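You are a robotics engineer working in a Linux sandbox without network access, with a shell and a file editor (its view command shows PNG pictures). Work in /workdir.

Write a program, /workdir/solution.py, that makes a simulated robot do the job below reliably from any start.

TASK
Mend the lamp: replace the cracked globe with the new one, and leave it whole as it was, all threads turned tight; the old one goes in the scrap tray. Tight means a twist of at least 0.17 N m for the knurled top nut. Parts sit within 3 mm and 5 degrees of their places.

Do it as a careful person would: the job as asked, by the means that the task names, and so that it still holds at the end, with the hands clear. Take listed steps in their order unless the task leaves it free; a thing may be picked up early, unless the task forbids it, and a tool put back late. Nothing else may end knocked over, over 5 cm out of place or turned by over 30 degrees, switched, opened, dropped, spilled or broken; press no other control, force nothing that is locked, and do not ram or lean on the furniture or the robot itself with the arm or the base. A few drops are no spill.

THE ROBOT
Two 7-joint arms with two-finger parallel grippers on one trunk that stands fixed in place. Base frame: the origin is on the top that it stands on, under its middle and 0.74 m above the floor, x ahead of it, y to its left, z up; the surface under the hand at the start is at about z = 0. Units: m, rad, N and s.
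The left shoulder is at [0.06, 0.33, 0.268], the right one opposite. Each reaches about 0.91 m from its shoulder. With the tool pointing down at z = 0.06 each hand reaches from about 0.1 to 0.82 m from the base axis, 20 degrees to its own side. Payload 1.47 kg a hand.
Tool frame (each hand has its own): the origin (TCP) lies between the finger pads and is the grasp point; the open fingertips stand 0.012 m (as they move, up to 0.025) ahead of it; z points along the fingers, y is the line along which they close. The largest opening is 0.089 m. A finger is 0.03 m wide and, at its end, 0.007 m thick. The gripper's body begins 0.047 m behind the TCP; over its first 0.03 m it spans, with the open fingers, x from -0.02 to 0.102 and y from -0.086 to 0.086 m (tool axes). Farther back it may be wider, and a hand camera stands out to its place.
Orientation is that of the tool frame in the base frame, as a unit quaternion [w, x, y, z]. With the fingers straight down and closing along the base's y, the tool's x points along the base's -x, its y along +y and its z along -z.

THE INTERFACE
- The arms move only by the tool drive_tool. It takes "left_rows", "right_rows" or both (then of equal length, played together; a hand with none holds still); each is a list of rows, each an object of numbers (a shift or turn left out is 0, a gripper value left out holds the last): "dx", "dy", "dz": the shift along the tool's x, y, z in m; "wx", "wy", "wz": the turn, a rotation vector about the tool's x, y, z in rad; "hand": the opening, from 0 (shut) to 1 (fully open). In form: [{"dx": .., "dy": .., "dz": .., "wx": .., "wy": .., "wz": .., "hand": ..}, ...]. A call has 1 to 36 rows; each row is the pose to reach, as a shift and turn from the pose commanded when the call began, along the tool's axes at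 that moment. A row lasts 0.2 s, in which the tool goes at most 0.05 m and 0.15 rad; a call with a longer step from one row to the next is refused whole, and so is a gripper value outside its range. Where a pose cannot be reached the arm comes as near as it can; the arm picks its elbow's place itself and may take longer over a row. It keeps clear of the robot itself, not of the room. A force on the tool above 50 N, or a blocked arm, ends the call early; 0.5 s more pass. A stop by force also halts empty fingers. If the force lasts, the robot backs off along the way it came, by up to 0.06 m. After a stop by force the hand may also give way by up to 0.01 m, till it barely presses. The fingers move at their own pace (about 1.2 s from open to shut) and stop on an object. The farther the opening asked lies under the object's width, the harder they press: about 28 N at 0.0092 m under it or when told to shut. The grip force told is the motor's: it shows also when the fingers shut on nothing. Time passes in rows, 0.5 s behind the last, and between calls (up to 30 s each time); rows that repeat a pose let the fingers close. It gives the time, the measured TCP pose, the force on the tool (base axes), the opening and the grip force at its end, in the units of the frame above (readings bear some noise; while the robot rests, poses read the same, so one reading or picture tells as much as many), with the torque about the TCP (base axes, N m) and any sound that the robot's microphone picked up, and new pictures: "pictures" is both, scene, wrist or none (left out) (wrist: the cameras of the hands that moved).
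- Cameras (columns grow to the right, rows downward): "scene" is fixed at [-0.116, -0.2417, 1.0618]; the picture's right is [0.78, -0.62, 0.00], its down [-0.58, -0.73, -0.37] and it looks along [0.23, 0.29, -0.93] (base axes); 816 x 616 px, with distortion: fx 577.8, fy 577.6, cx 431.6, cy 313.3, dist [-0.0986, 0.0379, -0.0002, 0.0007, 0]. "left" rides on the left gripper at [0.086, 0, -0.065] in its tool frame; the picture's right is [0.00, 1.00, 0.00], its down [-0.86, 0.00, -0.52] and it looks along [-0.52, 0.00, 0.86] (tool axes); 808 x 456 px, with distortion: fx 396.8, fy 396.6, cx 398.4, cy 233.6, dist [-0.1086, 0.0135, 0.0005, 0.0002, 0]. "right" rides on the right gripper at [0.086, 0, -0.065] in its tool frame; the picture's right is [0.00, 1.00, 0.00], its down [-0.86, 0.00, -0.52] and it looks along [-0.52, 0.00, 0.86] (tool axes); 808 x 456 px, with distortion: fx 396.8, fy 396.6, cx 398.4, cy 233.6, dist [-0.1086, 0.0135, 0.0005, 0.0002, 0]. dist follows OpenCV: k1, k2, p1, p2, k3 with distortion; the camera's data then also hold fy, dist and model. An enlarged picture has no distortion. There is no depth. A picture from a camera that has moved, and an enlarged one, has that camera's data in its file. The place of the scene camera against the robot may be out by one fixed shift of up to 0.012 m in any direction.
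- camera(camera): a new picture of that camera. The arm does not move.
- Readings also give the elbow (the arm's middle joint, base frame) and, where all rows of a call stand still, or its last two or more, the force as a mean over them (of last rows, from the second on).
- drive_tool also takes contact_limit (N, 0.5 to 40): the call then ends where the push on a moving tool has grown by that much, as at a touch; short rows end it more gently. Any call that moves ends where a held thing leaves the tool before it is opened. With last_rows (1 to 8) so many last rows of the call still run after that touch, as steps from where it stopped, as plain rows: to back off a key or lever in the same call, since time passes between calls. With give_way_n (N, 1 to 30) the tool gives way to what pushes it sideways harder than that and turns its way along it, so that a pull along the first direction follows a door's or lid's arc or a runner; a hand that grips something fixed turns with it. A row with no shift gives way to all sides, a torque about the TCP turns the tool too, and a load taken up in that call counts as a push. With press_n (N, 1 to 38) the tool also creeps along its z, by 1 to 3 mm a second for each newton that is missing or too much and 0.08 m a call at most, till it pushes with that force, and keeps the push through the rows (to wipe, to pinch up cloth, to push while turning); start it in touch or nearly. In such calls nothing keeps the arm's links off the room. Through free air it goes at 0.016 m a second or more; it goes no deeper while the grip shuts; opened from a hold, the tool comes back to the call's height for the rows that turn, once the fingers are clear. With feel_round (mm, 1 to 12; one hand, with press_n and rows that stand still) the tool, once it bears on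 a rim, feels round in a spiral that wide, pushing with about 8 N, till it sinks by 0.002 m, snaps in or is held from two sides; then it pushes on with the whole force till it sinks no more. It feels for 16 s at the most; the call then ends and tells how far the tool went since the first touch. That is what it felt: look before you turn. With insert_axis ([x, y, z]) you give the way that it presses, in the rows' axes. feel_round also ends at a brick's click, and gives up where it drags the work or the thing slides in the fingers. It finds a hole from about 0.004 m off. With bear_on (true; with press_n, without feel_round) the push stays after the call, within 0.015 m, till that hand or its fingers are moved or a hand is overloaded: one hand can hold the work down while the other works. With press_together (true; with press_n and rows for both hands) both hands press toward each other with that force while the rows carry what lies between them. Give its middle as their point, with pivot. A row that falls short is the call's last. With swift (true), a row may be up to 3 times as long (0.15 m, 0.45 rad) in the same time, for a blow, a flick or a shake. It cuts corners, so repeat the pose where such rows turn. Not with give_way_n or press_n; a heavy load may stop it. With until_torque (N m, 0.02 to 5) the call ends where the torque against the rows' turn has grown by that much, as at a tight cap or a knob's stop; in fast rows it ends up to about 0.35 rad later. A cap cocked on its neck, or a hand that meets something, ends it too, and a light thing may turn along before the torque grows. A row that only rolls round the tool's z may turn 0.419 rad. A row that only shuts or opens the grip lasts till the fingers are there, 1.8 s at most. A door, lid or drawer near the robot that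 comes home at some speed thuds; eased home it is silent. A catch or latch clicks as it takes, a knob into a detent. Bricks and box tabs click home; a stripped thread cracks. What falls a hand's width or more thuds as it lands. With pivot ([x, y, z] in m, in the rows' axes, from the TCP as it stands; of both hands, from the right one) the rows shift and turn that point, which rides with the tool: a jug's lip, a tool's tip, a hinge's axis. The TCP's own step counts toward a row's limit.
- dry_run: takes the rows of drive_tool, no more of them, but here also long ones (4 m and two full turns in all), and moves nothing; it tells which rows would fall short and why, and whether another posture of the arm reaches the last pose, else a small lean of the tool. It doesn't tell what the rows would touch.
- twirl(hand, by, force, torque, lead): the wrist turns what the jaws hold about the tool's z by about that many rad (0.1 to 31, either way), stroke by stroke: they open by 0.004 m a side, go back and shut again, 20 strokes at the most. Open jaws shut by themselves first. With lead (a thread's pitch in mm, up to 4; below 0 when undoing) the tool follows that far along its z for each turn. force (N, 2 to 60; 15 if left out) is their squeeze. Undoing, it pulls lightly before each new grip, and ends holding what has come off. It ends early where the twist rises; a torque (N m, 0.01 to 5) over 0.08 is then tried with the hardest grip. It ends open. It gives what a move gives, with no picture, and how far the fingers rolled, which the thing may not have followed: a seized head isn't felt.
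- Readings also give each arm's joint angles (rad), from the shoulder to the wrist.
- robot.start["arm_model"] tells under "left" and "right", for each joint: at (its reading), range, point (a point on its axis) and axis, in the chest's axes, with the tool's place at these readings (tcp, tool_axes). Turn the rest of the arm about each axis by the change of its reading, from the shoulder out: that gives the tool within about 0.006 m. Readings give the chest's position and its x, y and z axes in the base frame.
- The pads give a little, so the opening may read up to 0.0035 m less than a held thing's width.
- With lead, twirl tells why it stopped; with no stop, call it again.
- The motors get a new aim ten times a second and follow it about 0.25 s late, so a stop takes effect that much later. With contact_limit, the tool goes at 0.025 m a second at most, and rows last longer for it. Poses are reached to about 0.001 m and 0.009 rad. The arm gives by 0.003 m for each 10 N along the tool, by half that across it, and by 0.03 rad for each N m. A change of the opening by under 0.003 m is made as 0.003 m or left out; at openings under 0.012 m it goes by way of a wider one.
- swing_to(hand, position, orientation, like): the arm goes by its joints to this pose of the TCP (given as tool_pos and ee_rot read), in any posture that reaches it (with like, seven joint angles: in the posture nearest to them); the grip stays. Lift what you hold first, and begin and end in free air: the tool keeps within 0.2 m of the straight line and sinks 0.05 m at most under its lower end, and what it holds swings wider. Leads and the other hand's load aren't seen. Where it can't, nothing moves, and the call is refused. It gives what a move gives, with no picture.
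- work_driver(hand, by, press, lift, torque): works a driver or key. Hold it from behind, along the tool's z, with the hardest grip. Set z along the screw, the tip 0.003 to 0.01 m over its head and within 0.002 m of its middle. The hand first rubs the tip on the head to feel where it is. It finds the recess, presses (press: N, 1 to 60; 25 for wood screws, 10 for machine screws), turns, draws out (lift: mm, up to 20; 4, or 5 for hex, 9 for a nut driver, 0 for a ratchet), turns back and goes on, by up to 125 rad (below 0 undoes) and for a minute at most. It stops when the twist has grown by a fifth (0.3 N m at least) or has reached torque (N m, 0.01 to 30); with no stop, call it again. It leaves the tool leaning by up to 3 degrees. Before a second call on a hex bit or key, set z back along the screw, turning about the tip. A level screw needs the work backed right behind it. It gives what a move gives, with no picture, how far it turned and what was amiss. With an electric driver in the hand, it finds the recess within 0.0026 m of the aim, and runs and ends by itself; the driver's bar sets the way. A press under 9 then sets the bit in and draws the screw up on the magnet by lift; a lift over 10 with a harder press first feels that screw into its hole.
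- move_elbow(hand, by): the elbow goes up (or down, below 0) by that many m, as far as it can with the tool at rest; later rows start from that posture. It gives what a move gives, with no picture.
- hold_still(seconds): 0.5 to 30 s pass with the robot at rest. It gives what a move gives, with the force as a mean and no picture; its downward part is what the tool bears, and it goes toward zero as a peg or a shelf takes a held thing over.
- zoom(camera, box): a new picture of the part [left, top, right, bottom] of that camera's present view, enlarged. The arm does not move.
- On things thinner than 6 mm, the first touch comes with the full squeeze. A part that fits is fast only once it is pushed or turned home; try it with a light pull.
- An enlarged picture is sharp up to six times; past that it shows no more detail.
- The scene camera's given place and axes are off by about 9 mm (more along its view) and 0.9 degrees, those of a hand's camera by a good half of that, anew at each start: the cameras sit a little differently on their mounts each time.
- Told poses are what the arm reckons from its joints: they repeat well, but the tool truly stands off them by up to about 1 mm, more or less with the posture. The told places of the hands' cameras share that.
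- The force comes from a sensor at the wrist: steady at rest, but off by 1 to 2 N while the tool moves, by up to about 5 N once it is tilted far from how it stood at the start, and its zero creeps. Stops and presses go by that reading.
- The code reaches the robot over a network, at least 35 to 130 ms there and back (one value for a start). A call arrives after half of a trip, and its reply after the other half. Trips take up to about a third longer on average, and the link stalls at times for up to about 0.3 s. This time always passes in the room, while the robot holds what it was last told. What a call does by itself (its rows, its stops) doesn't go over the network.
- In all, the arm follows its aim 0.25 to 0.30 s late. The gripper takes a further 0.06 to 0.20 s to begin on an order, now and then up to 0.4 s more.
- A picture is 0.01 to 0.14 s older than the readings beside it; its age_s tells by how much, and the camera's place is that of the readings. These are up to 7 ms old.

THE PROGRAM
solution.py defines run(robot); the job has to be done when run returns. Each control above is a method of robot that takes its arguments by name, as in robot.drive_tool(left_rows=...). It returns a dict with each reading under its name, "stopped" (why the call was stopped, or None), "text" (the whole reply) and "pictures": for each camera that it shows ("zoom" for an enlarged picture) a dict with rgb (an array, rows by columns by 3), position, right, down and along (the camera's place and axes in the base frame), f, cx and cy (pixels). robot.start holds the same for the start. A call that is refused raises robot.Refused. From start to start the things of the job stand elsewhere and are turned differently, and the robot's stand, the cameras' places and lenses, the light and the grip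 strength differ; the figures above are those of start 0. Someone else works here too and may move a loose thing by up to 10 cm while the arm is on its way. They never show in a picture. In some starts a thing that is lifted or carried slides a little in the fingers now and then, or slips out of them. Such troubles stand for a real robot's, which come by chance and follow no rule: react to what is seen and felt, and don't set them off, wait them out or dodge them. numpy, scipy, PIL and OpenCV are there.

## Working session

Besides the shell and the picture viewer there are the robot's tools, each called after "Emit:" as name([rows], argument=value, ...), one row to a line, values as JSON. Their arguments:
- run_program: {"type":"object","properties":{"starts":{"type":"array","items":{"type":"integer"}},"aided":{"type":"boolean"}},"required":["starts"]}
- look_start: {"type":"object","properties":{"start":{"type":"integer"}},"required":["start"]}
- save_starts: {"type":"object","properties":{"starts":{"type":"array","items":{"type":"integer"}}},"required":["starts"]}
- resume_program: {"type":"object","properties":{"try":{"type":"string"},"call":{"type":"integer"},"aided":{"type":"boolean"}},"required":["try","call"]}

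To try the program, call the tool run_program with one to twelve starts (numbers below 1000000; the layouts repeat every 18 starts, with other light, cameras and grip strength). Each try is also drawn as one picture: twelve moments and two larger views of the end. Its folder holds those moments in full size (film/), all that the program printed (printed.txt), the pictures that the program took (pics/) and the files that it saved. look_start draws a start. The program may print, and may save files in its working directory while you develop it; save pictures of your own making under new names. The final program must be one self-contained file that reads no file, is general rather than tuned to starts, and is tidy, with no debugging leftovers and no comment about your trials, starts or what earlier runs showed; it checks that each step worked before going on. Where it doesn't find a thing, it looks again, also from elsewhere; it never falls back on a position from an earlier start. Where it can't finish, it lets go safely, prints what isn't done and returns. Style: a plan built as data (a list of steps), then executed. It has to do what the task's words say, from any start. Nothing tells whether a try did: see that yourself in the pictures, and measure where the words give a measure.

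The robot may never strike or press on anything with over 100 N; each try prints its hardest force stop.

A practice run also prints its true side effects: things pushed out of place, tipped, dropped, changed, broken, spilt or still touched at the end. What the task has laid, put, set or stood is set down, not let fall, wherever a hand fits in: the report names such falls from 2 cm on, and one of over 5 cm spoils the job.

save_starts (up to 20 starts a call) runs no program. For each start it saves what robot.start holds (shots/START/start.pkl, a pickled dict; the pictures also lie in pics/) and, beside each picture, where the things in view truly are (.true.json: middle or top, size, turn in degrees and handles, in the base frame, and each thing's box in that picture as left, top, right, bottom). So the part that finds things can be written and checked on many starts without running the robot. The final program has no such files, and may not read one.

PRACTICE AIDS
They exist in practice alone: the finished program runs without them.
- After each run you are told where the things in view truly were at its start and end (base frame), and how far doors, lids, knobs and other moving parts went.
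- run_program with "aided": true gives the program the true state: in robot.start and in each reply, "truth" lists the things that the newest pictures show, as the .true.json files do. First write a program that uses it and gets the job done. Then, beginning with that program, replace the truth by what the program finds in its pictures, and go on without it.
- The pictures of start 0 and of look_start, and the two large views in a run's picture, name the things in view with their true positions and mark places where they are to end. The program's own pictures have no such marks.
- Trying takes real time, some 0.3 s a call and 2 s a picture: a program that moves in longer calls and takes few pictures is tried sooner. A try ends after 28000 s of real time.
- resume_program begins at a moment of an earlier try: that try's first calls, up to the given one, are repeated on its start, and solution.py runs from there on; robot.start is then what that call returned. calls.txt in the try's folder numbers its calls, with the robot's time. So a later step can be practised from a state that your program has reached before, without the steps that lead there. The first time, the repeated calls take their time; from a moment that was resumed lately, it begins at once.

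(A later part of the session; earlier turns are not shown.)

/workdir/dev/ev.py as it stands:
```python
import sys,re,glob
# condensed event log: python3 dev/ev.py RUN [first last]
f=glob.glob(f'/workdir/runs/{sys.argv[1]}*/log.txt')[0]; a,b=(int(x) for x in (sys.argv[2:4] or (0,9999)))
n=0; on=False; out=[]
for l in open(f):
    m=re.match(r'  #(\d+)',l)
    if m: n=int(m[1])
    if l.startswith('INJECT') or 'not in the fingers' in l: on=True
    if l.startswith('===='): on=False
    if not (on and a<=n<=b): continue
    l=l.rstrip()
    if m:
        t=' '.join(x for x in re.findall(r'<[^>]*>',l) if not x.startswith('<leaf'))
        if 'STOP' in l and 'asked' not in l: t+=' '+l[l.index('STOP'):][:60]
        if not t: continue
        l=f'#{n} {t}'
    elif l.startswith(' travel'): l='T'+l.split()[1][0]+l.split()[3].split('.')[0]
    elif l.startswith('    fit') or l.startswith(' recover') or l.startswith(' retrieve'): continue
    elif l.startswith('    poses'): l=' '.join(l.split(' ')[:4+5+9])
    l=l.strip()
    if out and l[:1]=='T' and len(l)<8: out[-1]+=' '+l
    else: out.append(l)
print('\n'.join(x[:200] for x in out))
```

Emit:
run_program(starts=[304,291,298,289,292,296,301], aided=true)

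```text
start 304: the program ran to its end; ended at 1163 s after 628 calls; force stops 0; side effects: none; picture: runs/057_start304/film.png
truly, at the start (base frame, m): new globe middle [0.058, -0.205, 0.04], turned 71.0 degrees; lamp shade middle [0.13, -0.05, 0.179], turned -90.0 degrees; vent cowl middle [0.13, -0.05, 0.207], turned -90.0 degrees; knurled top nut middle [0.13, -0.05, 0.224], turned -90.0 degrees; scrap tray top [0.216, 0.253, 0.004], turned -111.0 degrees; lamp leaflet middle [0.489, 0.176, 0.133], turned -96.0 degrees; lamp tank middle [0.13, -0.05, 0.112], turned -90.0 degrees
truly, at the end (base frame, m): new globe middle [0.13, -0.051, 0.134], turned 140.0 degrees; lamp shade middle [0.13, -0.051, 0.178], turned -88.0 degrees; vent cowl middle [0.13, -0.051, 0.207], turned -162.0 degrees; knurled top nut middle [0.13, -0.051, 0.223], turned 31.0 degrees; cracked globe middle [0.213, 0.253, 0.044], turned -73.0 degrees; scrap tray top [0.216, 0.253, 0.004], turned -111.0 degrees; lamp tank middle [0.13, -0.051, 0.112], turned -91.0 degrees
find the lamp, the scrap tray and the new globe: the left camera is set
INJECT drop of top nut near [130 -50 315]
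unscrew the top nut and set it aside: the top nut is not in the fingers
INJECT drop of cowl near [131 -50 337]
set the cowl aside: the cowl is not in the fingers
INJECT drop of shade near [131 -50 304]
set the shade aside: the shade is not in the fingers
put the cracked globe in the scrap tray: the right camera is set
INJECT drop of cracked globe near [131 -52 308]
put the cracked globe in the scrap tray: the cracked globe is not in the fingers
fit the new globe: the right arm took another posture than planned
fit the new globe: the left arm fell short
fit the new globe: the left arm fell short
fit the new globe: the new globe stands where an upright hand cannot take it
INJECT drop of new globe near [200 -226 310]
fit the new globe: the new globe is not in the fingers
INJECT drop of shade near [276 44 333]
put the shade back: the shade is not in the fingers
The lamp is mended.
real 2072 cpu 269 sim 1163.3 pics 77 MB 463

start 291: the program ran to its end; ended at 2955 s after 1055 calls; force stops 0; side effects: none; picture: runs/057_start291/film.png
truly, at the start (base frame, m): new globe middle [0.225, -0.158, 0.04], turned 179.0 degrees; lamp shade middle [0.13, -0.05, 0.179], turned -90.0 degrees; vent cowl middle [0.13, -0.05, 0.207], turned -90.0 degrees; knurled top nut middle [0.13, -0.05, 0.224], turned -90.0 degrees; scrap tray top [0.138, 0.143, 0.004], turned -70.0 degrees; lamp leaflet middle [0.394, 0.146, 0.133], turned -89.0 degrees
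truly, at the end (base frame, m): new globe middle [0.519, -0.599, 0.029], turned 135.0 degrees; lamp shade middle [0.005, -0.166, 0.022], turned -114.0 degrees; vent cowl middle [0.335, -0.151, 0.007], turned -120.0 degrees; knurled top nut middle [0.124, -0.179, 0.01], turned 115.0 degrees; cracked globe middle [0.135, 0.144, 0.044], turned -65.0 degrees; scrap tray top [0.138, 0.143, 0.004], turned -70.0 degrees
find the lamp, the scrap tray and the new globe: the left camera is set
unscrew the top nut and set it aside: the top nut is not in the fingers
INJECT drop of shade near [130 -50 337]
set the shade aside: the shade is not in the fingers
INJECT drop of cracked globe near [130 -50 336]
put the cracked globe in the scrap tray: the cracked globe is not in the fingers
INJECT drop of new globe near [225 -158 262]
fit the new globe: the new globe is not in the fingers
fit the new globe: the right arm took another posture than planned
fit the new globe: the right arm took another posture than planned
fit the new globe: the right arm took another posture than planned
fit the new globe: the right arm took another posture than planned
fit the new globe: the right arm took another posture than planned
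fit the new globe: the new globe is nowhere to be seen
fit the new globe: the right camera is set
fit the new globe: the new globe is nowhere to be seen
fit the new globe: the right arm took another posture than planned
fit the new globe: the new globe is nowhere to be seen
fit the new globe: the right arm took another posture than planned
fit the new globe: the new globe is nowhere to be seen
fit the new globe: the new globe is nowhere to be seen
fit the new globe: the new globe is nowhere to be seen
fit the new globe: the new globe is nowhere to be seen
Not done: fit the new globe; put the shade back; put the cowl back; start the top nut on its thread; run the top nut down; turn the top nut tight; take the hands clear and look the lamp over
real 5071 cpu 1715 sim 2954.8 pics 506 MB 582

start 298: the program ran to its end; ended at 1678 s after 847 calls; force stops 0; side effects: none; picture: runs/057_start298/film.png
truly, at the start (base frame, m): new globe middle [0.122, -0.193, 0.04], turned 177.0 degrees; lamp shade middle [0.13, -0.05, 0.179], turned -90.0 degrees; vent cowl middle [0.13, -0.05, 0.207], turned -90.0 degrees; knurled top nut middle [0.13, -0.05, 0.224], turned -90.0 degrees; scrap tray top [0.182, 0.153, 0.004], turned -117.0 degrees; lamp leaflet middle [0.423, 0.227, 0.133], turned -84.0 degrees; lamp tank middle [0.13, -0.05, 0.112], turned -90.0 degrees
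truly, at the end (base frame, m): new globe middle [0.131, -0.046, 0.134], turned 71.0 degrees; lamp shade middle [0.131, -0.046, 0.178], turned -52.0 degrees; vent cowl middle [0.131, -0.046, 0.207], turned 34.0 degrees; knurled top nut middle [0.131, -0.047, 0.223], turned -3.0 degrees; cracked globe middle [0.189, 0.148, 0.044], turned -30.0 degrees; lamp tank middle [0.131, -0.047, 0.112], turned -87.0 degrees; scrap tray middle [0.182, 0.153, 0.02], turned -117.0 degrees
find the lamp, the scrap tray and the new globe: the left camera is set
INJECT drop of top nut near [131 -49 311]
unscrew the top nut and set it aside: the top nut is not in the fingers
INJECT drop of shade near [274 -124 339]
set the shade aside: the shade is not in the fingers
fit the new globe: the new globe is not in the fingers
INJECT drop of new globe near [383 -213 294]
fit the new globe: the new globe is not in the fingers
fit the new globe: the right arm took another posture than planned
fit the new globe: the right camera is set
fit the new globe: the new globe is not in the fingers
INJECT drop of cowl near [289 -16 325]
put the cowl back: the cowl is not in the fingers
INJECT drop of top nut near [28 -141 266]
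start the top nut on its thread: the top nut is not in the fingers
start the top nut on its thread: the right arm refused a move: it found no way there; nothing moved
start the top nut on its thread: the right arm refused a move: it found no way there; nothing moved
start the top nut on its thread: the right arm took another posture than planned
The lamp is mended.
real 2773 cpu 364 sim 1677.8 pics 118 MB 461

start 289: the program ran to its end; ended at 816 s after 435 calls; force stops 0; side effects: lamp tank tipped; lamp tank on the floor; lamp shade on the floor; lamp cowl on the floor; lamp nut on the floor; lamp globe broken; picture: runs/057_start289/film.png
truly, at the start (base frame, m): new globe middle [0.28, -0.021, 0.04], turned 173.0 degrees; lamp shade middle [0.438, -0.198, 0.179], turned 135.0 degrees; vent cowl middle [0.438, -0.198, 0.207], turned 135.0 degrees; knurled top nut middle [0.438, -0.198, 0.224], turned 135.0 degrees; cracked globe middle [0.438, -0.198, 0.134], turned 135.0 degrees; scrap tray top [0.656, -0.302, 0.004], turned 162.0 degrees; lamp tank middle [0.438, -0.198, 0.112], turned 135.0 degrees
truly, at the end (base frame, m): new globe middle [2.688, -13.791, -60.7], turned 64.0 degrees; lamp shade middle [0.773, 0.408, -0.695], turned -92.0 degrees; vent cowl middle [0.788, 0.432, -0.706], turned -38.0 degrees; cracked globe middle [0.659, -0.304, 0.044], turned -168.0 degrees; scrap tray top [0.656, -0.302, 0.004], turned 162.0 degrees; scrap tray middle [0.656, -0.302, 0.02], turned 162.0 degrees
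, **k)
  File "solution.py", line 1217, in travel
    arm.swing(posture)
    ~~~~~~~~~^^^^^^^^^
  File "<string>", line 31, in _iswing
  File "solution.py", line 981, in swing
    self.call('swing_to', hand=self.side, position=places[last].tolist(), orientation=quaternion.tolist(),
    ~~~~~~~~~^^^^^^^^^^^^^^^^^^^^^^^^^^^^^^^^^^^^^^^^^^^^^^^^^^^^^^^^^^^^^^^^^^^^^^^^^^^^^^^^^^^^^^^^^^^^^
              like=line[last].tolist())
              ^^^^^^^^^^^^^^^^^^^^^^^^^
  File "solution.py", line 1996, in _dcall
    try: return _call(self, control, way, **kw)
                ~~~~~^^^^^^^^^^^^^^^^^^^^^^^^^^
  File "solution.py", line 906, in call
    raise Slipped(f'the {self.gripped} is not in the fingers')
<run_path>.Slipped: the top nut is not in the fingers

During handling of the above exception, another exception occurred:

Traceback (most recent call last):
  File "solution.py", line 2077, in run
    _run(proxy)
    ~~~~^^^^^^^
  File "solution.py", line 1956, in run
    if not attempt(job, *entry):
           ~~~~~~~^^^^^^^^^^^^^
  File "solution.py", line 1949, in attempt
    job.recover()
    ~~~~~~~~~~~^^
  File "solution.py", line 2036, in g
    return f(self, *a, **k)
  File "solution.py", line 1908, in recover
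    arm.set_jaws(max(PARTS[name].opening, min(arm.width + 0.01, FULL_OPENING)))
    ~~~~~~~~~~~~^^^^^^^^^^^^^^^^^^^^^^^^^^^^^^^^^^^^^^^^^^^^^^^^^^^^^^^^^^^^^^^
  File "solution.py", line 960, in set_jaws
    self.play(np.zeros((1, 6)))
    ~~~~~~~~~^^^^^^^^^^^^^^^^^^
  File "solution.py", line 917, in play
    return self.call('drive_tool', unit(shift) if shift.any() else UP, **{f'{self.side}_rows': rows}, **options)
           ~~~~~~~~~^^^^^^^^^^^^^^^^^^^^^^^^^^^^^^^^^^^^^^^^^^^^^^^^^^^^^^^^^^^^^^^^^^^^^^^^^^^^^^^^^^^^^^^^^^^^
  File "solution.py", line 1996, in _dcall
    try: return _call(self, control, way, **kw)
                ~~~~~^^^^^^^^^^^^^^^^^^^^^^^^^^
  File "solution.py", line 894, in call
    reply = getattr(self.robot, control)(**arguments)
  File "solution.py", line 1989, in f
    _S['n'] += 1; _S['t'] = rep.get('time', _S['t']); _S['last'] = s.truth(rep)
                                                                   ~~~~~~~^^^^^
  File "solution.py", line 1980, in truth
    if t['centre'][2] < -0.2: raise RuntimeError('DEV: a part has left the bench')
                              ^^^^^^^^^^^^^^^^^^^^^^^^^^^^^^^^^^^^^^^^^^^^^^^^^^^^
RuntimeError: DEV: a part has left the bench

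real 1983 cpu 177 sim 815.8 pics 83 MB 482

start 292: the program ran to its end; ended at 1059 s after 592 calls; force stops 0; side effects: none; picture: runs/057_start292/film.png
truly, at the start (base frame, m): new globe middle [0.287, 0.029, 0.04], turned 143.0 degrees; lamp shade middle [0.438, -0.198, 0.179], turned 135.0 degrees; vent cowl middle [0.438, -0.198, 0.207], turned 135.0 degrees; knurled top nut middle [0.438, -0.198, 0.224], turned 135.0 degrees; cracked globe middle [0.438, -0.198, 0.134], turned 135.0 degrees; scrap tray top [0.642, -0.438, 0.004], turned 106.0 degrees; lamp leaflet middle [0.521, -0.655, 0.133], turned 129.0 degrees; lamp tank middle [0.438, -0.198, 0.112], turned 135.0 degrees
truly, at the end (base frame, m): new globe middle [0.438, -0.198, 0.134], turned 109.0 degrees; lamp shade middle [0.438, -0.198, 0.178], turned 121.0 degrees; vent cowl middle [0.438, -0.198, 0.207], turned -169.0 degrees; knurled top nut middle [0.437, -0.198, 0.223], turned -126.0 degrees; cracked globe middle [0.64, -0.437, 0.044], turned 150.0 degrees; scrap tray top [0.642, -0.438, 0.004], turned 106.0 degrees; lamp tank middle [0.437, -0.198, 0.112], turned 142.0 degrees
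find the lamp, the scrap tray and the new globe: the right camera is set
INJECT drop of top nut near [439 -198 317]
unscrew the top nut and set it aside: the top nut is not in the fingers
INJECT drop of cowl near [438 -198 326]
set the cowl aside: the cowl is not in the fingers
INJECT drop of new globe near [288 29 281]
fit the new globe: the new globe is not in the fingers
INJECT drop of shade near [365 -361 283]
put the shade back: the shade is not in the fingers
INJECT drop of top nut near [560 -270 331]
start the top nut on its thread: the top nut is not in the fingers
start the top nut on its thread: the top nut is not in the fingers
The lamp is mended.
real 1861 cpu 217 sim 1059.2 pics 79 MB 408

start 296: the program ran to its end; ended at 2361 s after 881 calls; force stops 0; side effects: none; picture: runs/057_start296/film.png
truly, at the start (base frame, m): new globe middle [0.271, 0.008, 0.04], turned -117.0 degrees; lamp shade middle [0.438, -0.198, 0.179], turned 135.0 degrees; vent cowl middle [0.438, -0.198, 0.207], turned 135.0 degrees; knurled top nut middle [0.438, -0.198, 0.224], turned 135.0 degrees; cracked globe middle [0.438, -0.198, 0.134], turned 135.0 degrees; scrap tray top [0.618, -0.294, 0.004], turned 158.0 degrees
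truly, at the end (base frame, m): new globe middle [0.439, -0.2, 0.134], turned -155.0 degrees; lamp shade middle [0.438, -0.2, 0.179], turned 87.0 degrees; vent cowl middle [0.119, -0.047, 0.026], turned 178.0 degrees; knurled top nut middle [0.59, -0.134, 0.01], turned -11.0 degrees; cracked globe middle [0.619, -0.297, 0.044], turned 96.0 degrees; scrap tray middle [0.618, -0.294, 0.02], turned 158.0 degrees; lamp tank middle [0.438, -0.199, 0.112], turned 136.0 degrees
find the lamp, the scrap tray and the new globe: the right camera is set
INJECT drop of cowl near [438 -200 296]
set the cowl aside: the cowl is not in the fingers
INJECT drop of cowl near [436 -153 341]
put the cowl back: the cowl is not in the fingers
put the cowl back: the cowl was not found
put the cowl back: the cowl was not found
put the cowl back: the cowl was not found
put the cowl back: the cowl was not found
put the cowl back: the cowl was not found
put the cowl back: the cowl was not found
put the cowl back: the cowl was not found
put the cowl back: the cowl was not found
put the cowl back: the cowl was not found
put the cowl back: the cowl was not found
put the cowl back: the cowl was not found
put the cowl back: the cowl was not found
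put the cowl back: the cowl was not found
put the cowl back: the cowl was not found
put the cowl back: the cowl was not found
Not done: put the cowl back; start the top nut on its thread; run the top nut down; turn the top nut tight; take the hands clear and look the lamp over
real 3107 cpu 379 sim 2361.4 pics 338 MB 419

start 301: the program ran to its end; ended at 528 s after 273 calls; force stops 0; side effects: lamp cowl on the floor; picture: runs/057_start301/film.png
truly, at the start (base frame, m): new globe middle [0.203, -0.129, 0.04], turned 165.0 degrees; lamp shade middle [0.22, -0.3, 0.179], turned 90.0 degrees; vent cowl middle [0.22, -0.3, 0.207], turned 90.0 degrees; knurled top nut middle [0.22, -0.3, 0.224], turned 90.0 degrees; scrap tray top [0.195, -0.609, 0.004], turned 100.0 degrees
truly, at the end (base frame, m): lamp shade middle [0.219, -0.301, 0.179], turned 42.0 degrees; knurled top nut middle [0.379, -0.33, 0.01], turned -155.0 degrees; cracked globe middle [0.192, -0.613, 0.044], turned -18.0 degrees; scrap tray top [0.195, -0.609, 0.004], turned 100.0 degrees; lamp tank middle [0.22, -0.301, 0.112], turned 91.0 degrees
find the lamp, the scrap tray and the new globe: the right camera is set
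INJECT drop of cowl near [220 -301 325]
set the cowl aside: the cowl is not in the fingers
INJECT drop of shade near [220 -301 293]
set the shade aside: the shade is not in the fingers
INJECT drop of cowl near [221 -301 340]
Traceback (most recent call last):
  File "solution.py", line 2077, in run
    _run(proxy)
    ~~~~^^^^^^^
  File "solution.py", line 1956, in run
    if not attempt(job, *entry):
           ~~~~~~~^^^^^^^^^^^^^
  File "solution.py", line 1945, in attempt
    step(job, *arguments)
    ~~~~^^^^^^^^^^^^^^^^^
  File "solution.py", line 2060, in g
    return step(job, *a)
  File "solution.py", line 1363, in carry
    self.travel(station)
    ~~~~~~~~~~~^^^^^^^^^
  File "solution.py", line 2036, in g
    return f(self, *a, **k)
  File "solution.py", line 1217, in travel
    arm.swing(posture)
    ~~~~~~~~~^^^^^^^^^
  File "<string>", line 30, in _iswing
  File "<string>", line 18, in _drop
  File "solution.py", line 960, in set_jaws
    self.play(np.zeros((1, 6)))
    ~~~~~~~~~^^^^^^^^^^^^^^^^^^
  File "solution.py", line 917, in play
    return self.call('drive_tool', unit(shift) if shift.any() else UP, **{f'{self.side}_rows': rows}, **options)
           ~~~~~~~~~^^^^^^^^^^^^^^^^^^^^^^^^^^^^^^^^^^^^^^^^^^^^^^^^^^^^^^^^^^^^^^^^^^^^^^^^^^^^^^^^^^^^^^^^^^^^
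  File "solution.py", line 1996, in _dcall
    try: return _call(self, control, way, **kw)
                ~~~~~^^^^^^^^^^^^^^^^^^^^^^^^^^
  File "solution.py", line 894, in call
    reply = getattr(self.robot, control)(**arguments)
  File "solution.py", line 1989, in f
    _S['n'] += 1; _S['t'] = rep.get('time', _S['t']); _S['last'] = s.truth(rep)
                                                                   ~~~~~~~^^^^^
  File "solution.py", line 1980, in truth
    if t['centre'][2] < -0.2: raise RuntimeError('DEV: a part has left the bench')
                              ^^^^^^^^^^^^^^^^^^^^^^^^^^^^^^^^^^^^^^^^^^^^^^^^^^^^
RuntimeError: DEV: a part has left the bench

real 1159 cpu 144 sim 527.6 pics 37 MB 373
```

```bash
cd /workdir; rm dev/inject.py; python3 dev/ev.py 057_start289 | tail -70; tail -70 runs/057_start289/log.txt | head -45 | sed 's/ q\[[^]]*\]//; s/STOP stopped in \(row [0-9]*\).*\(torque grew\|force on the tool\|left the tool\)[^<]*/STOP \1 \2 /' | cut -c1-300
```

```text
#177 <cowl [575 -135 323] y57 t0>
#179 <cowl [575 -134 98] y57 t0>
#180 <cowl [575 -134 13] y57 t0>
#181 <cowl [575 -134 7] y57 t0>
start the top nut on its thread: the top nut is not in the fingers
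#435 <new [462 -18 139] y64 t40> <shade [472 8 173] y3 t40> <cowl [478 26 195] y-25 t40> <nut [482 36 211] y103 t40> <tank [457 -32 123] y86 t40> STOP stopped (right hand): the held thing left the too
Traceback (most recent call last):
File "solution.py", line 1945, in attempt
step(job, *arguments)
~~~~^^^^^^^^^^^^^^^^^
File "solution.py", line 2060, in g
return step(job, *a)
File "solution.py", line 1363, in carry
self.travel(station)
~~~~~~~~~~~^^^^^^^^^
File "solution.py", line 2036, in g
return f(self, *a, **k)
File "solution.py", line 1217, in travel
arm.swing(posture)
~~~~~~~~~^^^^^^^^^
File "<string>", line 31, in _iswing
File "solution.py", line 981, in swing
self.call('swing_to', hand=self.side, position=places[last].tolist(), orientation=quaternion.tolist(),
~~~~~~~~~^^^^^^^^^^^^^^^^^^^^^^^^^^^^^^^^^^^^^^^^^^^^^^^^^^^^^^^^^^^^^^^^^^^^^^^^^^^^^^^^^^^^^^^^^^^^^
like=line[last].tolist())
^^^^^^^^^^^^^^^^^^^^^^^^^
File "solution.py", line 1996, in _dcall
try: return _call(self, control, way, **kw)
~~~~~^^^^^^^^^^^^^^^^^^^^^^^^^^
File "solution.py", line 906, in call
raise Slipped(f'the {self.gripped} is not in the fingers')
<run_path>.Slipped: the top nut is not in the fingers

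During handling of the above exception, another exception occurred:

Traceback (most recent call last):
File "solution.py", line 2077, in run
_run(proxy)
~~~~^^^^^^^
File "solution.py", line 1956, in run
if not attempt(job, *entry):
~~~~~~~^^^^^^^^^^^^^
File "solution.py", line 1949, in attempt
job.recover()
~~~~~~~~~~~^^
File "solution.py", line 2036, in g
return f(self, *a, **k)
File "solution.py", line 1908, in recover
arm.set_jaws(max(PARTS[name].opening, min(arm.width + 0.01, FULL_OPENING)))
~~~~~~~~~~~~^^^^^^^^^^^^^^^^^^^^^^^^^^^^^^^^^^^^^^^^^^^^^^^^^^^^^^^^^^^^^^^
File "solution.py", line 960, in set_jaws
self.play(np.zeros((1, 6)))
~~~~~~~~~^^^^^^^^^^^^^^^^^^
File "solution.py", line 917, in play
return self.call('drive_tool', unit(shift) if shift.any() else UP, **{f'{self.side}_rows': rows}, **options)
~~~~~~~~~^^^^^^^^^^^^^^^^^^^^^^^^^^^^^^^^^^^^^^^^^^^^^^^^^^^^^^^^^^^^^^^^^^^^^^^^^^^^^^^^^^^^^^^^^^^^
File "solution.py", line 1996, in _dcall
try: return _call(self, control, way, **kw)
~~~~~^^^^^^^^^^^^^^^^^^^^^^^^^^
File "solution.py", line 894, in call
reply = getattr(self.robot, control)(**arguments)
File "solution.py", line 1989, in f
_S['n'] += 1; _S['t'] = rep.get('time', _S['t']); _S['last'] = s.truth(rep)
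~~~~~~~^^^^^
File "solution.py", line 1980, in truth
if t['centre'][2] < -0.2: raise RuntimeError('DEV: a part has left the bench')
^^^^^^^^^^^^^^^^^^^^^^^^^^^^^^^^^^^^^^^^^^^^^^^^^^^^
RuntimeError: DEV: a part has left the bench

real 1983 cpu 177 sim 815.8 pics 83 MB 482
 recover
 travel right cost 1.5
  #434 t814 r swing  p[445.5 -201.9 348.8] e[4.9 -3.3 8.8] r[-8 -9 -27] w0.0/23 F[0.1 -1.1 0.4] T0.01 STOP stopped (right hand): the held thing left the tool; the commanded pose is now the measured one <new [462 -18 139] y64 t40> <shade [472 8 173] y3 t40> <cowl [478 26 195] y-25 t40> <nut [482 36 2
start the top nut on its thread: the top nut is not in the fingers
 recover
  #435 t816 r rows1 wz0.00  p[445.5 -201.9 348.8] e[0.0 0.0 0.0] r[0 0 0] w0.0/23 F[0.1 -1.1 0.4] T0.01 STOP stopped (right hand): the held thing left the tool; the commanded pose is now the measured one <new [462 -18 139] y64 t40> <shade [472 8 173] y3 t40> <cowl [478 26 195] y-25 t40> <nut [482 36
Traceback (most recent call last):
  File "solution.py", line 1945, in attempt
    step(job, *arguments)
    ~~~~^^^^^^^^^^^^^^^^^
  File "solution.py", line 2060, in g
    return step(job, *a)
  File "solution.py", line 1363, in carry
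    self.travel(station)
    ~~~~~~~~~~~^^^^^^^^^
  File "solution.py", line 2036, in g
    return f(self, *a, **k)
  File "solution.py", line 1217, in travel
    arm.swing(posture)
    ~~~~~~~~~^^^^^^^^^
  File "<string>", line 31, in _iswing
  File "solution.py", line 981, in swing
    self.call('swing_to', hand=self.side, position=places[last].tolist(), orientation=quaternion.tolist(),
    ~~~~~~~~~^^^^^^^^^^^^^^^^^^^^^^^^^^^^^^^^^^^^^^^^^^^^^^^^^^^^^^^^^^^^^^^^^^^^^^^^^^^^^^^^^^^^^^^^^^^^^
  File "solution.py", line 1996, in _dcall
    try: return _call(self, control, way, **kw)
                ~~~~~^^^^^^^^^^^^^^^^^^^^^^^^^^
  File "solution.py", line 906, in call
    raise Slipped(f'the {self.gripped} is not in the fingers')
<run_path>.Slipped: the top nut is not in the fingers

During handling of the above exception, another exception occurred:

Traceback (most recent call last):
  File "solution.py", line 2077, in run
    _run(proxy)
    ~~~~^^^^^^^
  File "solution.py", line 1956, in run
    if not attempt(job, *entry):
           ~~~~~~~^^^^^^^^^^^^^
  File "solution.py", line 1949, in attempt
    job.recover()
    ~~~~~~~~~~~^^
```

```bash
cd /workdir; grep -v "fit \|search" runs/057_start289/log.txt | awk '/^  #415 /{p=1} /^Traceback/{p=0} p' | sed 's/ q\[[^]]*\]//; s/<\(new\|shade\|cowl\)[^>]*>//g' | cut -c1-420
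```

```text
  #415 camera {'camera': 'left'}
  #416 t785 l rows14 wz1.75  p[262.1 -69.3 450.1] e[-0.6 -0.0 0.1] r[2 1 -3] w88.7/0 F[0.1 0.4 -0.6] T0.00
  #417 camera {'camera': 'left'}
 travel right cost 10.5
  #418 t791 r swing  p[263.1 -328.4 449.6] e[0.4 -0.5 -0.4] r[3 1 3] w23.2/28 F[0.7 -0.7 -9.1] T0.02 like[1.16 -0.99 -0.40 1.99 -0.38 2.07 1.60]    <nut [263 -329 425] y-116 t1> <tank [261 -328 311] y-97 t1>
  #419 camera {'camera': 'scene'}
  #420 camera {'camera': 'left'}
  #421 camera {'camera': 'right'}
  #422 t792 r rows1 wz-0.00  p[263.1 -327.9 450.0] e[0.4 0.0 0.0] r[2 -1 5] w23.2/28 F[0.4 -0.9 -9.1] T0.01
  #423 camera {'camera': 'right'}
  #424 t793 r rows1 wz-0.00  p[263.1 -327.9 450.0] e[0.4 0.0 0.0] r[2 -1 5] w23.2/28 F[0.5 -0.9 -9.0] T0.02
  #425 camera {'camera': 'right'}
 travel right cost 14.3
  #426 t801 r swing  p[509.0 -407.9 450.0] e[0.4 -0.1 0.0] r[-2 -1 -2] w23.2/28 F[0.5 -1.3 -9.3] T0.01 like[-0.01 0.01 -0.16 1.38 0.00 1.75 -1.20]    <nut [509 -408 425] y-9 t1> <tank [510 -409 311] y-12 t1>
  #427 camera {'camera': 'scene'}
  #428 camera {'camera': 'left'}
  #429 camera {'camera': 'right'}
  #430 t804 r rows11 wz-1.40  p[509.0 -407.9 450.3] e[0.4 -0.1 0.3] r[3 3 -5] w23.2/28 F[0.3 -1.3 -9.4] T0.02  <tank [510 -407 311] y57 t1>
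  #431 camera {'camera': 'right'}
  #432 t806 r rows6 wz0.70  p[508.7 -407.9 450.3] e[0.1 -0.1 0.3] r[6 -2 3] w23.2/27 F[0.3 -1.2 -9.6] T0.01 <tank [510 -407 311] y22 t1>
  #433 camera {'camera': 'right'}
start the top nut on its thread: the lamp is nowhere to be seen
 recover
 travel right cost 1.5
  #434 t814 r swing  p[445.5 -201.9 348.8] e[4.9 -3.3 8.8] r[-8 -9 -27] w0.0/23 F[0.1 -1.1 0.4] T0.01 STOP stopped (right hand): the held thing left the tool; the commanded pose is now the measured one    <nut [482 36 211] y103 t40> <tank [457 -32 123] y86 t40>
start the top nut on its thread: the top nut is not in the fingers
 recover
  #435 t816 r rows1 wz0.00  p[445.5 -201.9 348.8] e[0.0 0.0 0.0] r[0 0 0] w0.0/23 F[0.1 -1.1 0.4] T0.01 STOP stopped (right hand): the held thing left the tool; the commanded pose is now the measured one    <nut [482 36 211] y103 t40> <tank [457 -32 123] y86 t40>
```

```bash
cd /workdir; awk '/^==== step 9/{p=1} /^  #412 /{p=0} p' runs/057_start289/log.txt | sed 's/ q\[[^]]*\]//; s/<\(new\|shade\|cowl\)[^>]*>//g; s/STOP stopped in \(row [0-9]*\).*\(torque grew\|force on the tool\|left the tool\)[^<]*/STOP \1 \2 /' | cut -c1-260 | head -90
```

```text
==== step 9 start the top nut on its thread at call 261
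 take right cost 9.7 top nut
 travel right cost 9.7
  #262 t513 r swing  p[514.8 -389.2 340.0] e[-0.3 0.9 0.0] r[2 1 3] w73.9/0 F[0.0 -0.9 0.5] T0.00 like[0.56 -0.09 -0.66 1.79 -0.05 1.42 2.29]
  #263 camera {'camera': 'right'}
    fit nut v[35] foot[515.5 -390.2 0.0] d[0.4 -0.1 0.0] tilt[-0 -0] found 0.97
  #264 t515 r rows8 wz-0.00  p[515.6 -389.7 58.8] e[0.1 0.5 0.0] r[2 1 3] w44.7/0 F[-0.2 -1.1 0.8] T0.01
  #265 camera {'camera': 'right'}
    fit nut v[36] foot[515.6 -389.2 0.0] d[0.0 1.0 0.0] tilt[-0 -0] found 0.78
  #266 t518 r rows7 wz-0.00 {'contact': 5} p[515.9 -389.2 28.4] e[0.3 0.0 0.6] r[2 1 3] w44.7/0 F[0.0 -1.2 0.6] T0.00
  #267 t520 r rows1 wz0.00  p[516.1 -389.3 28.3] e[0.5 -0.1 0.5] r[2 1 3] w23.2/28 F[-0.5 -1.0 2.7] T0.00
  #268 t522 r rows8 wz-0.00  p[514.9 -388.9 339.0] e[-0.7 0.3 -1.0] r[2 1 3] w23.2/28 F[0.2 -0.8 -0.3] T0.00 <nut [515 -389 317] y156 t0>
 travel right cost 3.3
  #269 t529 r swing  p[439.9 -198.9 340.1] e[-0.4 -0.3 0.1] r[1 3 -2] w23.2/28 F[0.1 -0.9 -0.1] T0.00 <nut [440 -198 318] y-20 t0>
 put_on_lamp right
  #270 t530 r rows2 wz-0.00  p[432.1 -208.0 272.9] e[0.1 -0.1 0.6] r[2 1 -3] w23.2/28 F[-0.1 -0.9 -0.3] T0.01 <nut [432 -208 251] y-20 t0>
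  #271 camera {'camera': 'right'}
    fit nut v[37] foot[432.3 -207.7 245.1] d[0.0 0.0 0.0] tilt[1 -2] found 0.08
    fit nut v[37] foot[432.1 -208.7 240.6] d[-0.8 0.5 4.5] tilt[8 6] found 0.90
    fit lamp v[37] foot[440.6 -198.6 -0.0] d[0.4 -0.0 0.0] tilt[-0 -0] found 0.76
  #272 t531 r rows1 wz-0.00  p[440.3 -198.2 276.9] e[-0.3 -0.3 0.1] r[0 4 -3] w23.2/28 F[0.0 -0.8 -0.1] T0.00 <nut [440 -197 255] y-20 t0>
  #273 t532 r rows3 wz-0.00 {'contact': 5} p[440.9 -197.6 261.6] e[0.3 0.3 -0.2] r[3 3 -3] w23.2/28 F[0.0 -0.8 0.1] T0.01 <nut [441 -197 240] y-20 t0>
  #274 t534 r rows10 wz-0.00 {'contact': 3.5} p[440.7 -197.8 255.2] e[0.1 0.1 12.8] r[0 4 -3] w23.2/28 F[-1.0 -0.8 0.7] T0.00 STOP row 5 force on the tool <nut [441 -197 233] y-20 t0>
  #275 t536 r rows9 wz0.00 {'press_n': 6} p[440.3 -197.7 254.3] e[-0.3 0.2 -0.9] r[0 4 -0] w23.2/27 F[-3.5 -1.6 5.1] T0.00
  #276 t539 r rows8 wz1.57 {'press_n': 4, 'until_t': 0.08} p[441.3 -198.3 251.5] e[0.7 -0.4 0.3] r[-2 -6 0] w23.2/28 F[0.2 -3.2 5.3] T0.02    <nut [442 -198 229] y-110 t0> <tank [442 -198 112] y147 t0>
  #277 t542 r rows13 wz0.00 {'contact': np.float64(9.65)} p[440.3 -197.7 260.9] e[-0.3 0.2 -2.6] r[-2 1 2] w23.2/28 F[-0.1 -0.8 -9.0] T0.00    <nut [440 -198 239] y-109 t0> <tank [440 -198 122] y147 t0>
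  #278 t545 r rows13 wz-1.57  p[440.2 -197.6 260.4] e[-0.4 0.3 -3.1] r[-5 2 6] w23.2/28 F[0.0 -0.8 -8.9] T0.00 <tank [440 -198 121] y-124 t0>
  #279 t546 r rows1 wz-0.00  p[440.1 -197.9 266.8] e[-0.5 0.0 1.4] r[-4 5 4] w23.2/28 F[-1.2 -1.1 -9.8] T-0.01    <nut [440 -198 245] y-19 t0> <tank [440 -198 128] y-124 t0>
  #280 camera {'camera': 'right'}   
    fit nut v[38] foot[440.0 -199.1 235.5] d[-0.2 0.3 -1.0] tilt[11 12] found 0.79
    fit nut v[38] foot[440.6 -198.4 236.7] d[0.6 0.3 -2.2] tilt[4 4] found 0.87
  #281 t547 r rows2 wz-0.00 {'contact': 5} p[440.0 -197.8 262.4] e[-0.6 -0.2 1.6] r[-5 2 4] w23.2/27 F[-0.3 -0.6 -8.7] T0.01    <nut [440 -198 240] y-19 t0> <tank [440 -198 123] y-124 t0>
  #282 t550 r rows10 wz-0.00 {'contact': 3.5} p[440.7 -197.9 251.8] e[0.1 -0.3 10.4] r[-5 2 4] w23.2/28 F[-0.3 -1.0 -7.5] T0.01 STOP row 8 force on the tool <nut [441 -198 230] y-19 t0> <tank [440 -198 113] y-124 t0>
  #283 t552 r rows8 wz1.57 {'press_n': 4, 'until_t': 0.08} p[440.6 -197.5 251.3] e[0.0 0.1 -0.5] r[-2 1 -3] w23.2/28 F[0.4 -0.5 -5.7] T0.03 <tank [441 -197 112] y-134 t0>
  #284 t555 r rows11 wz0.00 {'contact': 7.0} p[440.4 -197.6 261.7] e[-0.2 -0.0 -1.6] r[-2 1 3] w23.2/28 F[-0.1 -0.7 -9.0] T0.01    <nut [441 -198 240] y-109 t0> <tank [441 -198 123] y-134 t0>
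  #285 t558 r rows13 wz-1.57  p[440.2 -197.6 261.9] e[-0.4 -0.0 -1.4] r[-3 1 2] w23.2/28 F[-0.2 -0.6 -8.9] T0.00  <tank [440 -198 123] y-45 t0>
  #286 t559 r rows1 wz-0.00  p[439.9 -197.1 266.6] e[-0.7 0.5 -0.3] r[-3 3 0] w23.2/28 F[-0.4 -0.9 -9.0] T0.00    <nut [440 -197 245] y-19 t0> <tank [440 -197 128] y-45 t0>
  #287 camera {'camera': 'right'}
    fit nut v[39] foot[440.2 -198.3 234.4] d[0.3 0.3 0.9] tilt[10 11] found 0.85
    fit nut v[39] foot[440.9 -197.9 235.0] d[1.0 0.5 0.3] tilt[5 6] found 0.90
  #288 t560 r rows2 wz-0.00 {'contact': 5} p[441.9 -197.0 262.0] e[0.1 0.6 0.3] r[-3 1 0] w23.2/28 F[-0.3 -0.9 -8.9] T0.01    <nut [442 -197 240] y-19 t0> <tank [442 -197 123] y-45 t0>
  #289 t562 r rows10 wz-0.00 {'contact': 3.5} p[441.6 -197.4 251.7] e[-0.2 0.2 9.4] r[-3 3 0] w23.2/28 F[-0.2 -1.1 -7.3] T0.01 STOP row 8 force on the tool <nut [442 -197 229] y-19 t0> <tank [441 -198 113] y-45 t0>
  #290 t564 r rows8 wz1.57 {'press_n': 4, 'until_t': 0.08} p[442.1 -197.7 251.2] e[0.3 -0.1 -0.5] r[-3 -1 2] w23.2/28 F[0.6 -0.9 -5.9] T0.00 <tank [442 -198 112] y-52 t0>
  #291 t567 r rows11 wz0.00 {'contact': 7.0} p[441.6 -197.8 262.7] e[-0.2 -0.2 -0.5] r[-2 1 2] w23.2/27 F[-0.1 -0.8 -8.9] T0.01    <nut [442 -198 240] y-109 t0> <tank [442 -198 124] y-52 t0>
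  #292 t570 r rows13 wz-1.57  p[441.2 -197.3 262.6] e[-0.6 0.3 -0.6] r[-5 2 -3] w23.2/28 F[-0.2 -0.8 -8.7] T0.01 <tank [441 -198 123] y37 t0>
  #293 t571 r rows1 wz-0.00  p[441.6 -197.2 267.3] e[-0.2 0.4 -0.3] r[-5 2 -4] w23.2/28 F[0.3 -0.8 -8.7] T0.00    <nut [442 -197 245] y-20 t0> <tank [441 -197 128] y37 t0>
  #294 camera {'camera': 'right'}
    fit nut v[40] foot[441.9 -198.3 234.9] d[0.1 -0.2 0.3] tilt[9 13] found 0.87
    fit nut v[40] foot[442.5 -197.8 235.5] d[0.8 -0.1 -0.4] tilt[1 5] found 0.87
  #295 t572 r rows2 wz-0.00 {'contact': 5} p[438.3 -198.1 261.0] e[-0.3 -0.4 -0.9] r[-3 1 -4] w23.2/28 F[0.1 -1.0 -8.8] T0.00    <nut [438 -198 238] y-20 t0> <tank [438 -198 122] y37 t0>
  #296 t575 r rows10 wz-0.00 {'contact': 3.5} p[438.7 -197.9 251.4] e[0.1 -0.2 8.9] r[-5 2 -4] w23.2/28 F[-0.5 -1.1 -7.7] T0.01 STOP row 8 force on the tool <nut [439 -198 229] y-20 t0> <tank [438 -198 112] y37 t0>
  #297 t577 r rows8 wz1.57 {'press_n': 4, 'until_t': 0.08} p[438.6 -197.5 251.1] e[-0.0 0.2 -0.3] r[1 4 5] w23.2/28 F[0.0 -0.4 -8.0] T0.01 <tank [439 -198 112] y19 t0>
  #298 t580 r rows11 wz0.00 {'contact': 7.0} p[438.4 -197.9 263.1] e[-0.2 -0.2 -0.0] r[2 6 2] w23.2/28 F[-0.3 -0.6 -9.1] T0.00    <nut [438 -198 241] y-109 t0> <tank [438 -198 124] y19 t0>
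  #299 t583 r rows13 wz-1.57  p[438.6 -197.1 262.9] e[-0.0 0.6 -0.2] r[-1 2 2] w23.2/29 F[-0.1 -0.6 -8.7] T0.01  <tank [439 -197 124] y107 t0>
  #300 t584 r rows1 wz-0.00  p[438.3 -197.4 267.4] e[-0.3 0.3 -0.5] r[-1 2 -3] w23.2/28 F[0.0 -0.7 -9.1] T0.00    <nut [438 -197 245] y-20 t0> <tank [438 -197 128] y107 t0>
  #301 camera {'camera': 'right'}
    fit nut v[41] foot[438.6 -198.4 234.9] d[0.0 0.0 0.0] tilt[9 8] found 0.85
    fit nut v[41] foot[438.7 -198.2 235.0] d[0.1 -0.0 0.0] tilt[2 1] found 0.87
  #302 t585 r rows2 wz-0.00 {'contact': 5} p[439.2 -196.2 261.3] e[-0.1 0.2 -0.7] r[-1 2 -3] w23.2/28 F[0.0 -0.8 -8.8] T0.00    <nut [439 -196 239] y-20 t0> <tank [439 -196 122] y107 t0>
  #303 t587 r rows10 wz-0.00 {'contact': 3.5} p[439.7 -195.9 251.3] e[0.4 0.5 8.7] r[-1 2 -3] w23.2/28 F[-0.3 -0.5 -7.8] T0.02 STOP row 8 force on the tool <nut [440 -196 229] y-20 t0> <tank [440 -196 112] y107 t0>
  #304 t589 r rows8 wz1.57 {'press_n': 4, 'until_t': 0.08} p[438.8 -196.3 251.2] e[-0.5 0.1 -0.1] r[1 4 0] w23.2/28 F[0.5 -0.2 -5.4] T-0.01 <tank [439 -197 112] y104 t0>
  #305 t592 r rows11 wz0.00 {'contact': 7.0} p[439.5 -196.5 262.0] e[0.2 -0.1 -1.2] r[1 4 3] w23.2/28 F[-0.1 -0.6 -9.0] T0.00    <nut [440 -197 239] y-110 t0> <tank [440 -196 123] y104 t0>
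  #306 t595 r rows13 wz-1.57  p[439.6 -195.9 261.6] e[0.3 0.5 -1.6] r[-2 5 3] w23.2/28 F[0.4 -0.2 -9.0] T0.01    <tank [439 -196 123] y-167 t0>
  #307 t596 r rows1 wz-0.00  p[439.2 -196.9 267.1] e[-0.1 -0.5 0.5] r[-2 5 2] w23.2/28 F[-0.3 -0.7 -9.1] T0.00    <nut [439 -197 244] y-20 t0> <tank [439 -197 128] y-167 t0>
  #308 camera {'camera': 'right'}
    fit nut v[42] foot[439.4 -197.8 234.3] d[0.1 -0.1 0.3] tilt[12 10] found 0.85
    fit nut v[42] foot[439.9 -197.4 234.8] d[0.6 0.0 -0.2] tilt[4 1] found 0.82
  #309 t597 r rows2 wz-0.00 {'contact': 5} p[441.5 -199.3 262.1] e[0.4 -0.2 -0.2] r[-2 5 -0] w23.2/27 F[-0.2 -0.9 -8.9] T0.01    <nut [442 -199 240] y-20 t0> <tank [441 -199 123] y-167 t0>
  #310 t600 r rows10 wz-0.00 {'contact': 3.5} p[440.8 -198.9 251.3] e[-0.3 0.2 8.4] r[-4 5 2] w23.2/28 F[-0.1 -0.7 -7.8] T0.00 STOP row 9 force on the tool <nut [441 -199 229] y-20 t0> <tank [441 -198 112] y-167 t0>
  #311 t602 r rows8 wz1.57 {'press_n': 4, 'until_t': 0.08} p[441.3 -199.1 250.9] e[0.2 0.0 -0.4] r[-2 1 1] w23.2/28 F[0.0 -0.9 -5.3] T0.03 <tank [441 -199 112] y-171 t0>
  #312 t605 r rows11 wz0.00 {'contact': 7.0} p[441.0 -199.4 261.9] e[-0.1 -0.3 -1.0] r[-2 1 -0] w23.2/28 F[0.0 -0.9 -9.1] T0.01    <nut [441 -199 239] y-110 t0> <tank [441 -199 123] y-171 t0>
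  #313 t608 r rows13 wz-1.57  p[440.7 -199.4 261.8] e[-0.4 -0.3 -1.1] r[-3 3 -2] w23.2/28 F[-0.3 -0.7 -9.0] T0.02  <tank [440 -199 123] y-83 t0>
  #314 t609 r rows1 wz-0.00  p[441.1 -198.9 265.7] e[-0.0 0.2 -1.1] r[-3 3 -4] w23.2/28 F[-0.3 -1.0 -9.2] T0.00    <nut [441 -199 243] y-20 t0> <tank [440 -199 127] y-83 t0>
  #315 camera {'camera': 'right'}
    fit nut v[43] foot[441.1 -199.7 233.3] d[-0.1 -0.3 -0.4] tilt[10 11] found 0.85
    fit nut v[43] foot[441.6 -199.3 233.9] d[0.4 -0.3 -0.9] tilt[4 5] found 0.82
  #316 t610 r rows2 wz-0.00 {'contact': 5} p[440.1 -199.2 260.9] e[0.6 0.1 -1.0] r[-3 3 -4] w23.2/28 F[-0.1 -0.9 -8.7] T0.01    <nut [440 -199 238] y-20 t0> <tank [439 -199 122] y-83 t0>
  #317 t612 r rows10 wz-0.00 {'contact': 3.5} p[439.6 -199.5 251.3] e[0.1 -0.2 8.8] r[-3 3 -4] w23.2/28 F[-0.1 -0.9 -8.1] T0.00 STOP row 8 force on the tool <nut [440 -199 229] y-20 t0> <tank [439 -199 112] y-83 t0>
  #318 t615 r rows8 wz1.57 {'press_n': 4, 'until_t': 0.08} p[439.5 -199.9 251.0] e[-0.0 -0.6 -0.3] r[-1 3 2] w23.2/28 F[0.9 -1.0 -5.8] T-0.01 <tank [440 -200 112] y-98 t0>
  #319 t618 r rows11 wz0.00 {'contact': 7.0} p[439.6 -199.2 261.7] e[0.1 0.1 -1.3] r[1 4 3] w23.2/28 F[0.0 -0.7 -9.2] T0.01    <nut [440 -199 239] y-110 t0> <tank [440 -199 123] y-98 t0>
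  #320 t621 r rows13 wz-1.57  p[439.5 -198.9 262.0] e[-0.0 0.4 -1.0] r[-3 1 -3] w23.2/28 F[0.1 -0.7 -9.1] T0.00 <tank [440 -198 124] y-9 t0>
  #321 t622 r rows1 wz-0.00  p[439.3 -199.1 266.1] e[-0.2 0.2 -0.9] r[-3 3 -3] w23.2/28 F[0.0 -0.7 -8.9] T0.00    <nut [439 -199 243] y-20 t0> <tank [439 -199 127] y-9 t0>
  #322 camera {'camera': 'right'}
    fit nut v[44] foot[439.5 -199.9 233.4] d[0.1 0.1 0.3] tilt[10 11] found 0.85
    fit nut v[44] foot[439.9 -199.5 233.8] d[0.6 0.2 -0.1] tilt[2 3] found 0.82
  #323 t623 r rows2 wz-0.00 {'contact': 5} p[441.3 -196.4 261.2] e[0.0 0.3 -1.0] r[-1 2 0] w23.2/28 F[-0.1 -0.8 -9.0] T0.01    <nut [441 -196 238] y-20 t0> <tank [441 -196 123] y-9 t0>
  #324 t625 r rows10 wz-0.00 {'contact': 3.5} p[440.8 -196.4 251.1] e[-0.5 0.3 8.3] r[-3 3 -3] w23.2/28 F[-0.1 -0.6 -7.5] T0.01 STOP row 8 force on the tool <nut [441 -196 228] y-20 t0> <tank [441 -196 112] y-9 t0>
  #325 t627 r rows8 wz1.57 {'press_n': 4, 'until_t': 0.08} p[441.3 -196.6 250.9] e[0.0 0.1 -0.2] r[1 4 5] w23.2/28 F[0.5 -1.1 -5.7] T0.04 <tank [441 -197 112] y-11 t0>
  #326 t630 r rows11 wz0.00 {'contact': 7.0} p[441.0 -197.2 261.2] e[-0.3 -0.5 -1.7] r[1 4 -4] w23.2/28 F[0.3 -0.6 -9.1] T0.01    <nut [441 -197 238] y-110 t0> <tank [441 -197 123] y-10 t0>
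  #327 t633 r rows13 wz-1.57  p[441.4 -196.3 260.8] e[0.1 0.4 -2.1] r[-1 -3 -4] w23.2/28 F[0.0 -0.9 -9.3] T0.01   <tank [442 -196 122] y78 t0>
```

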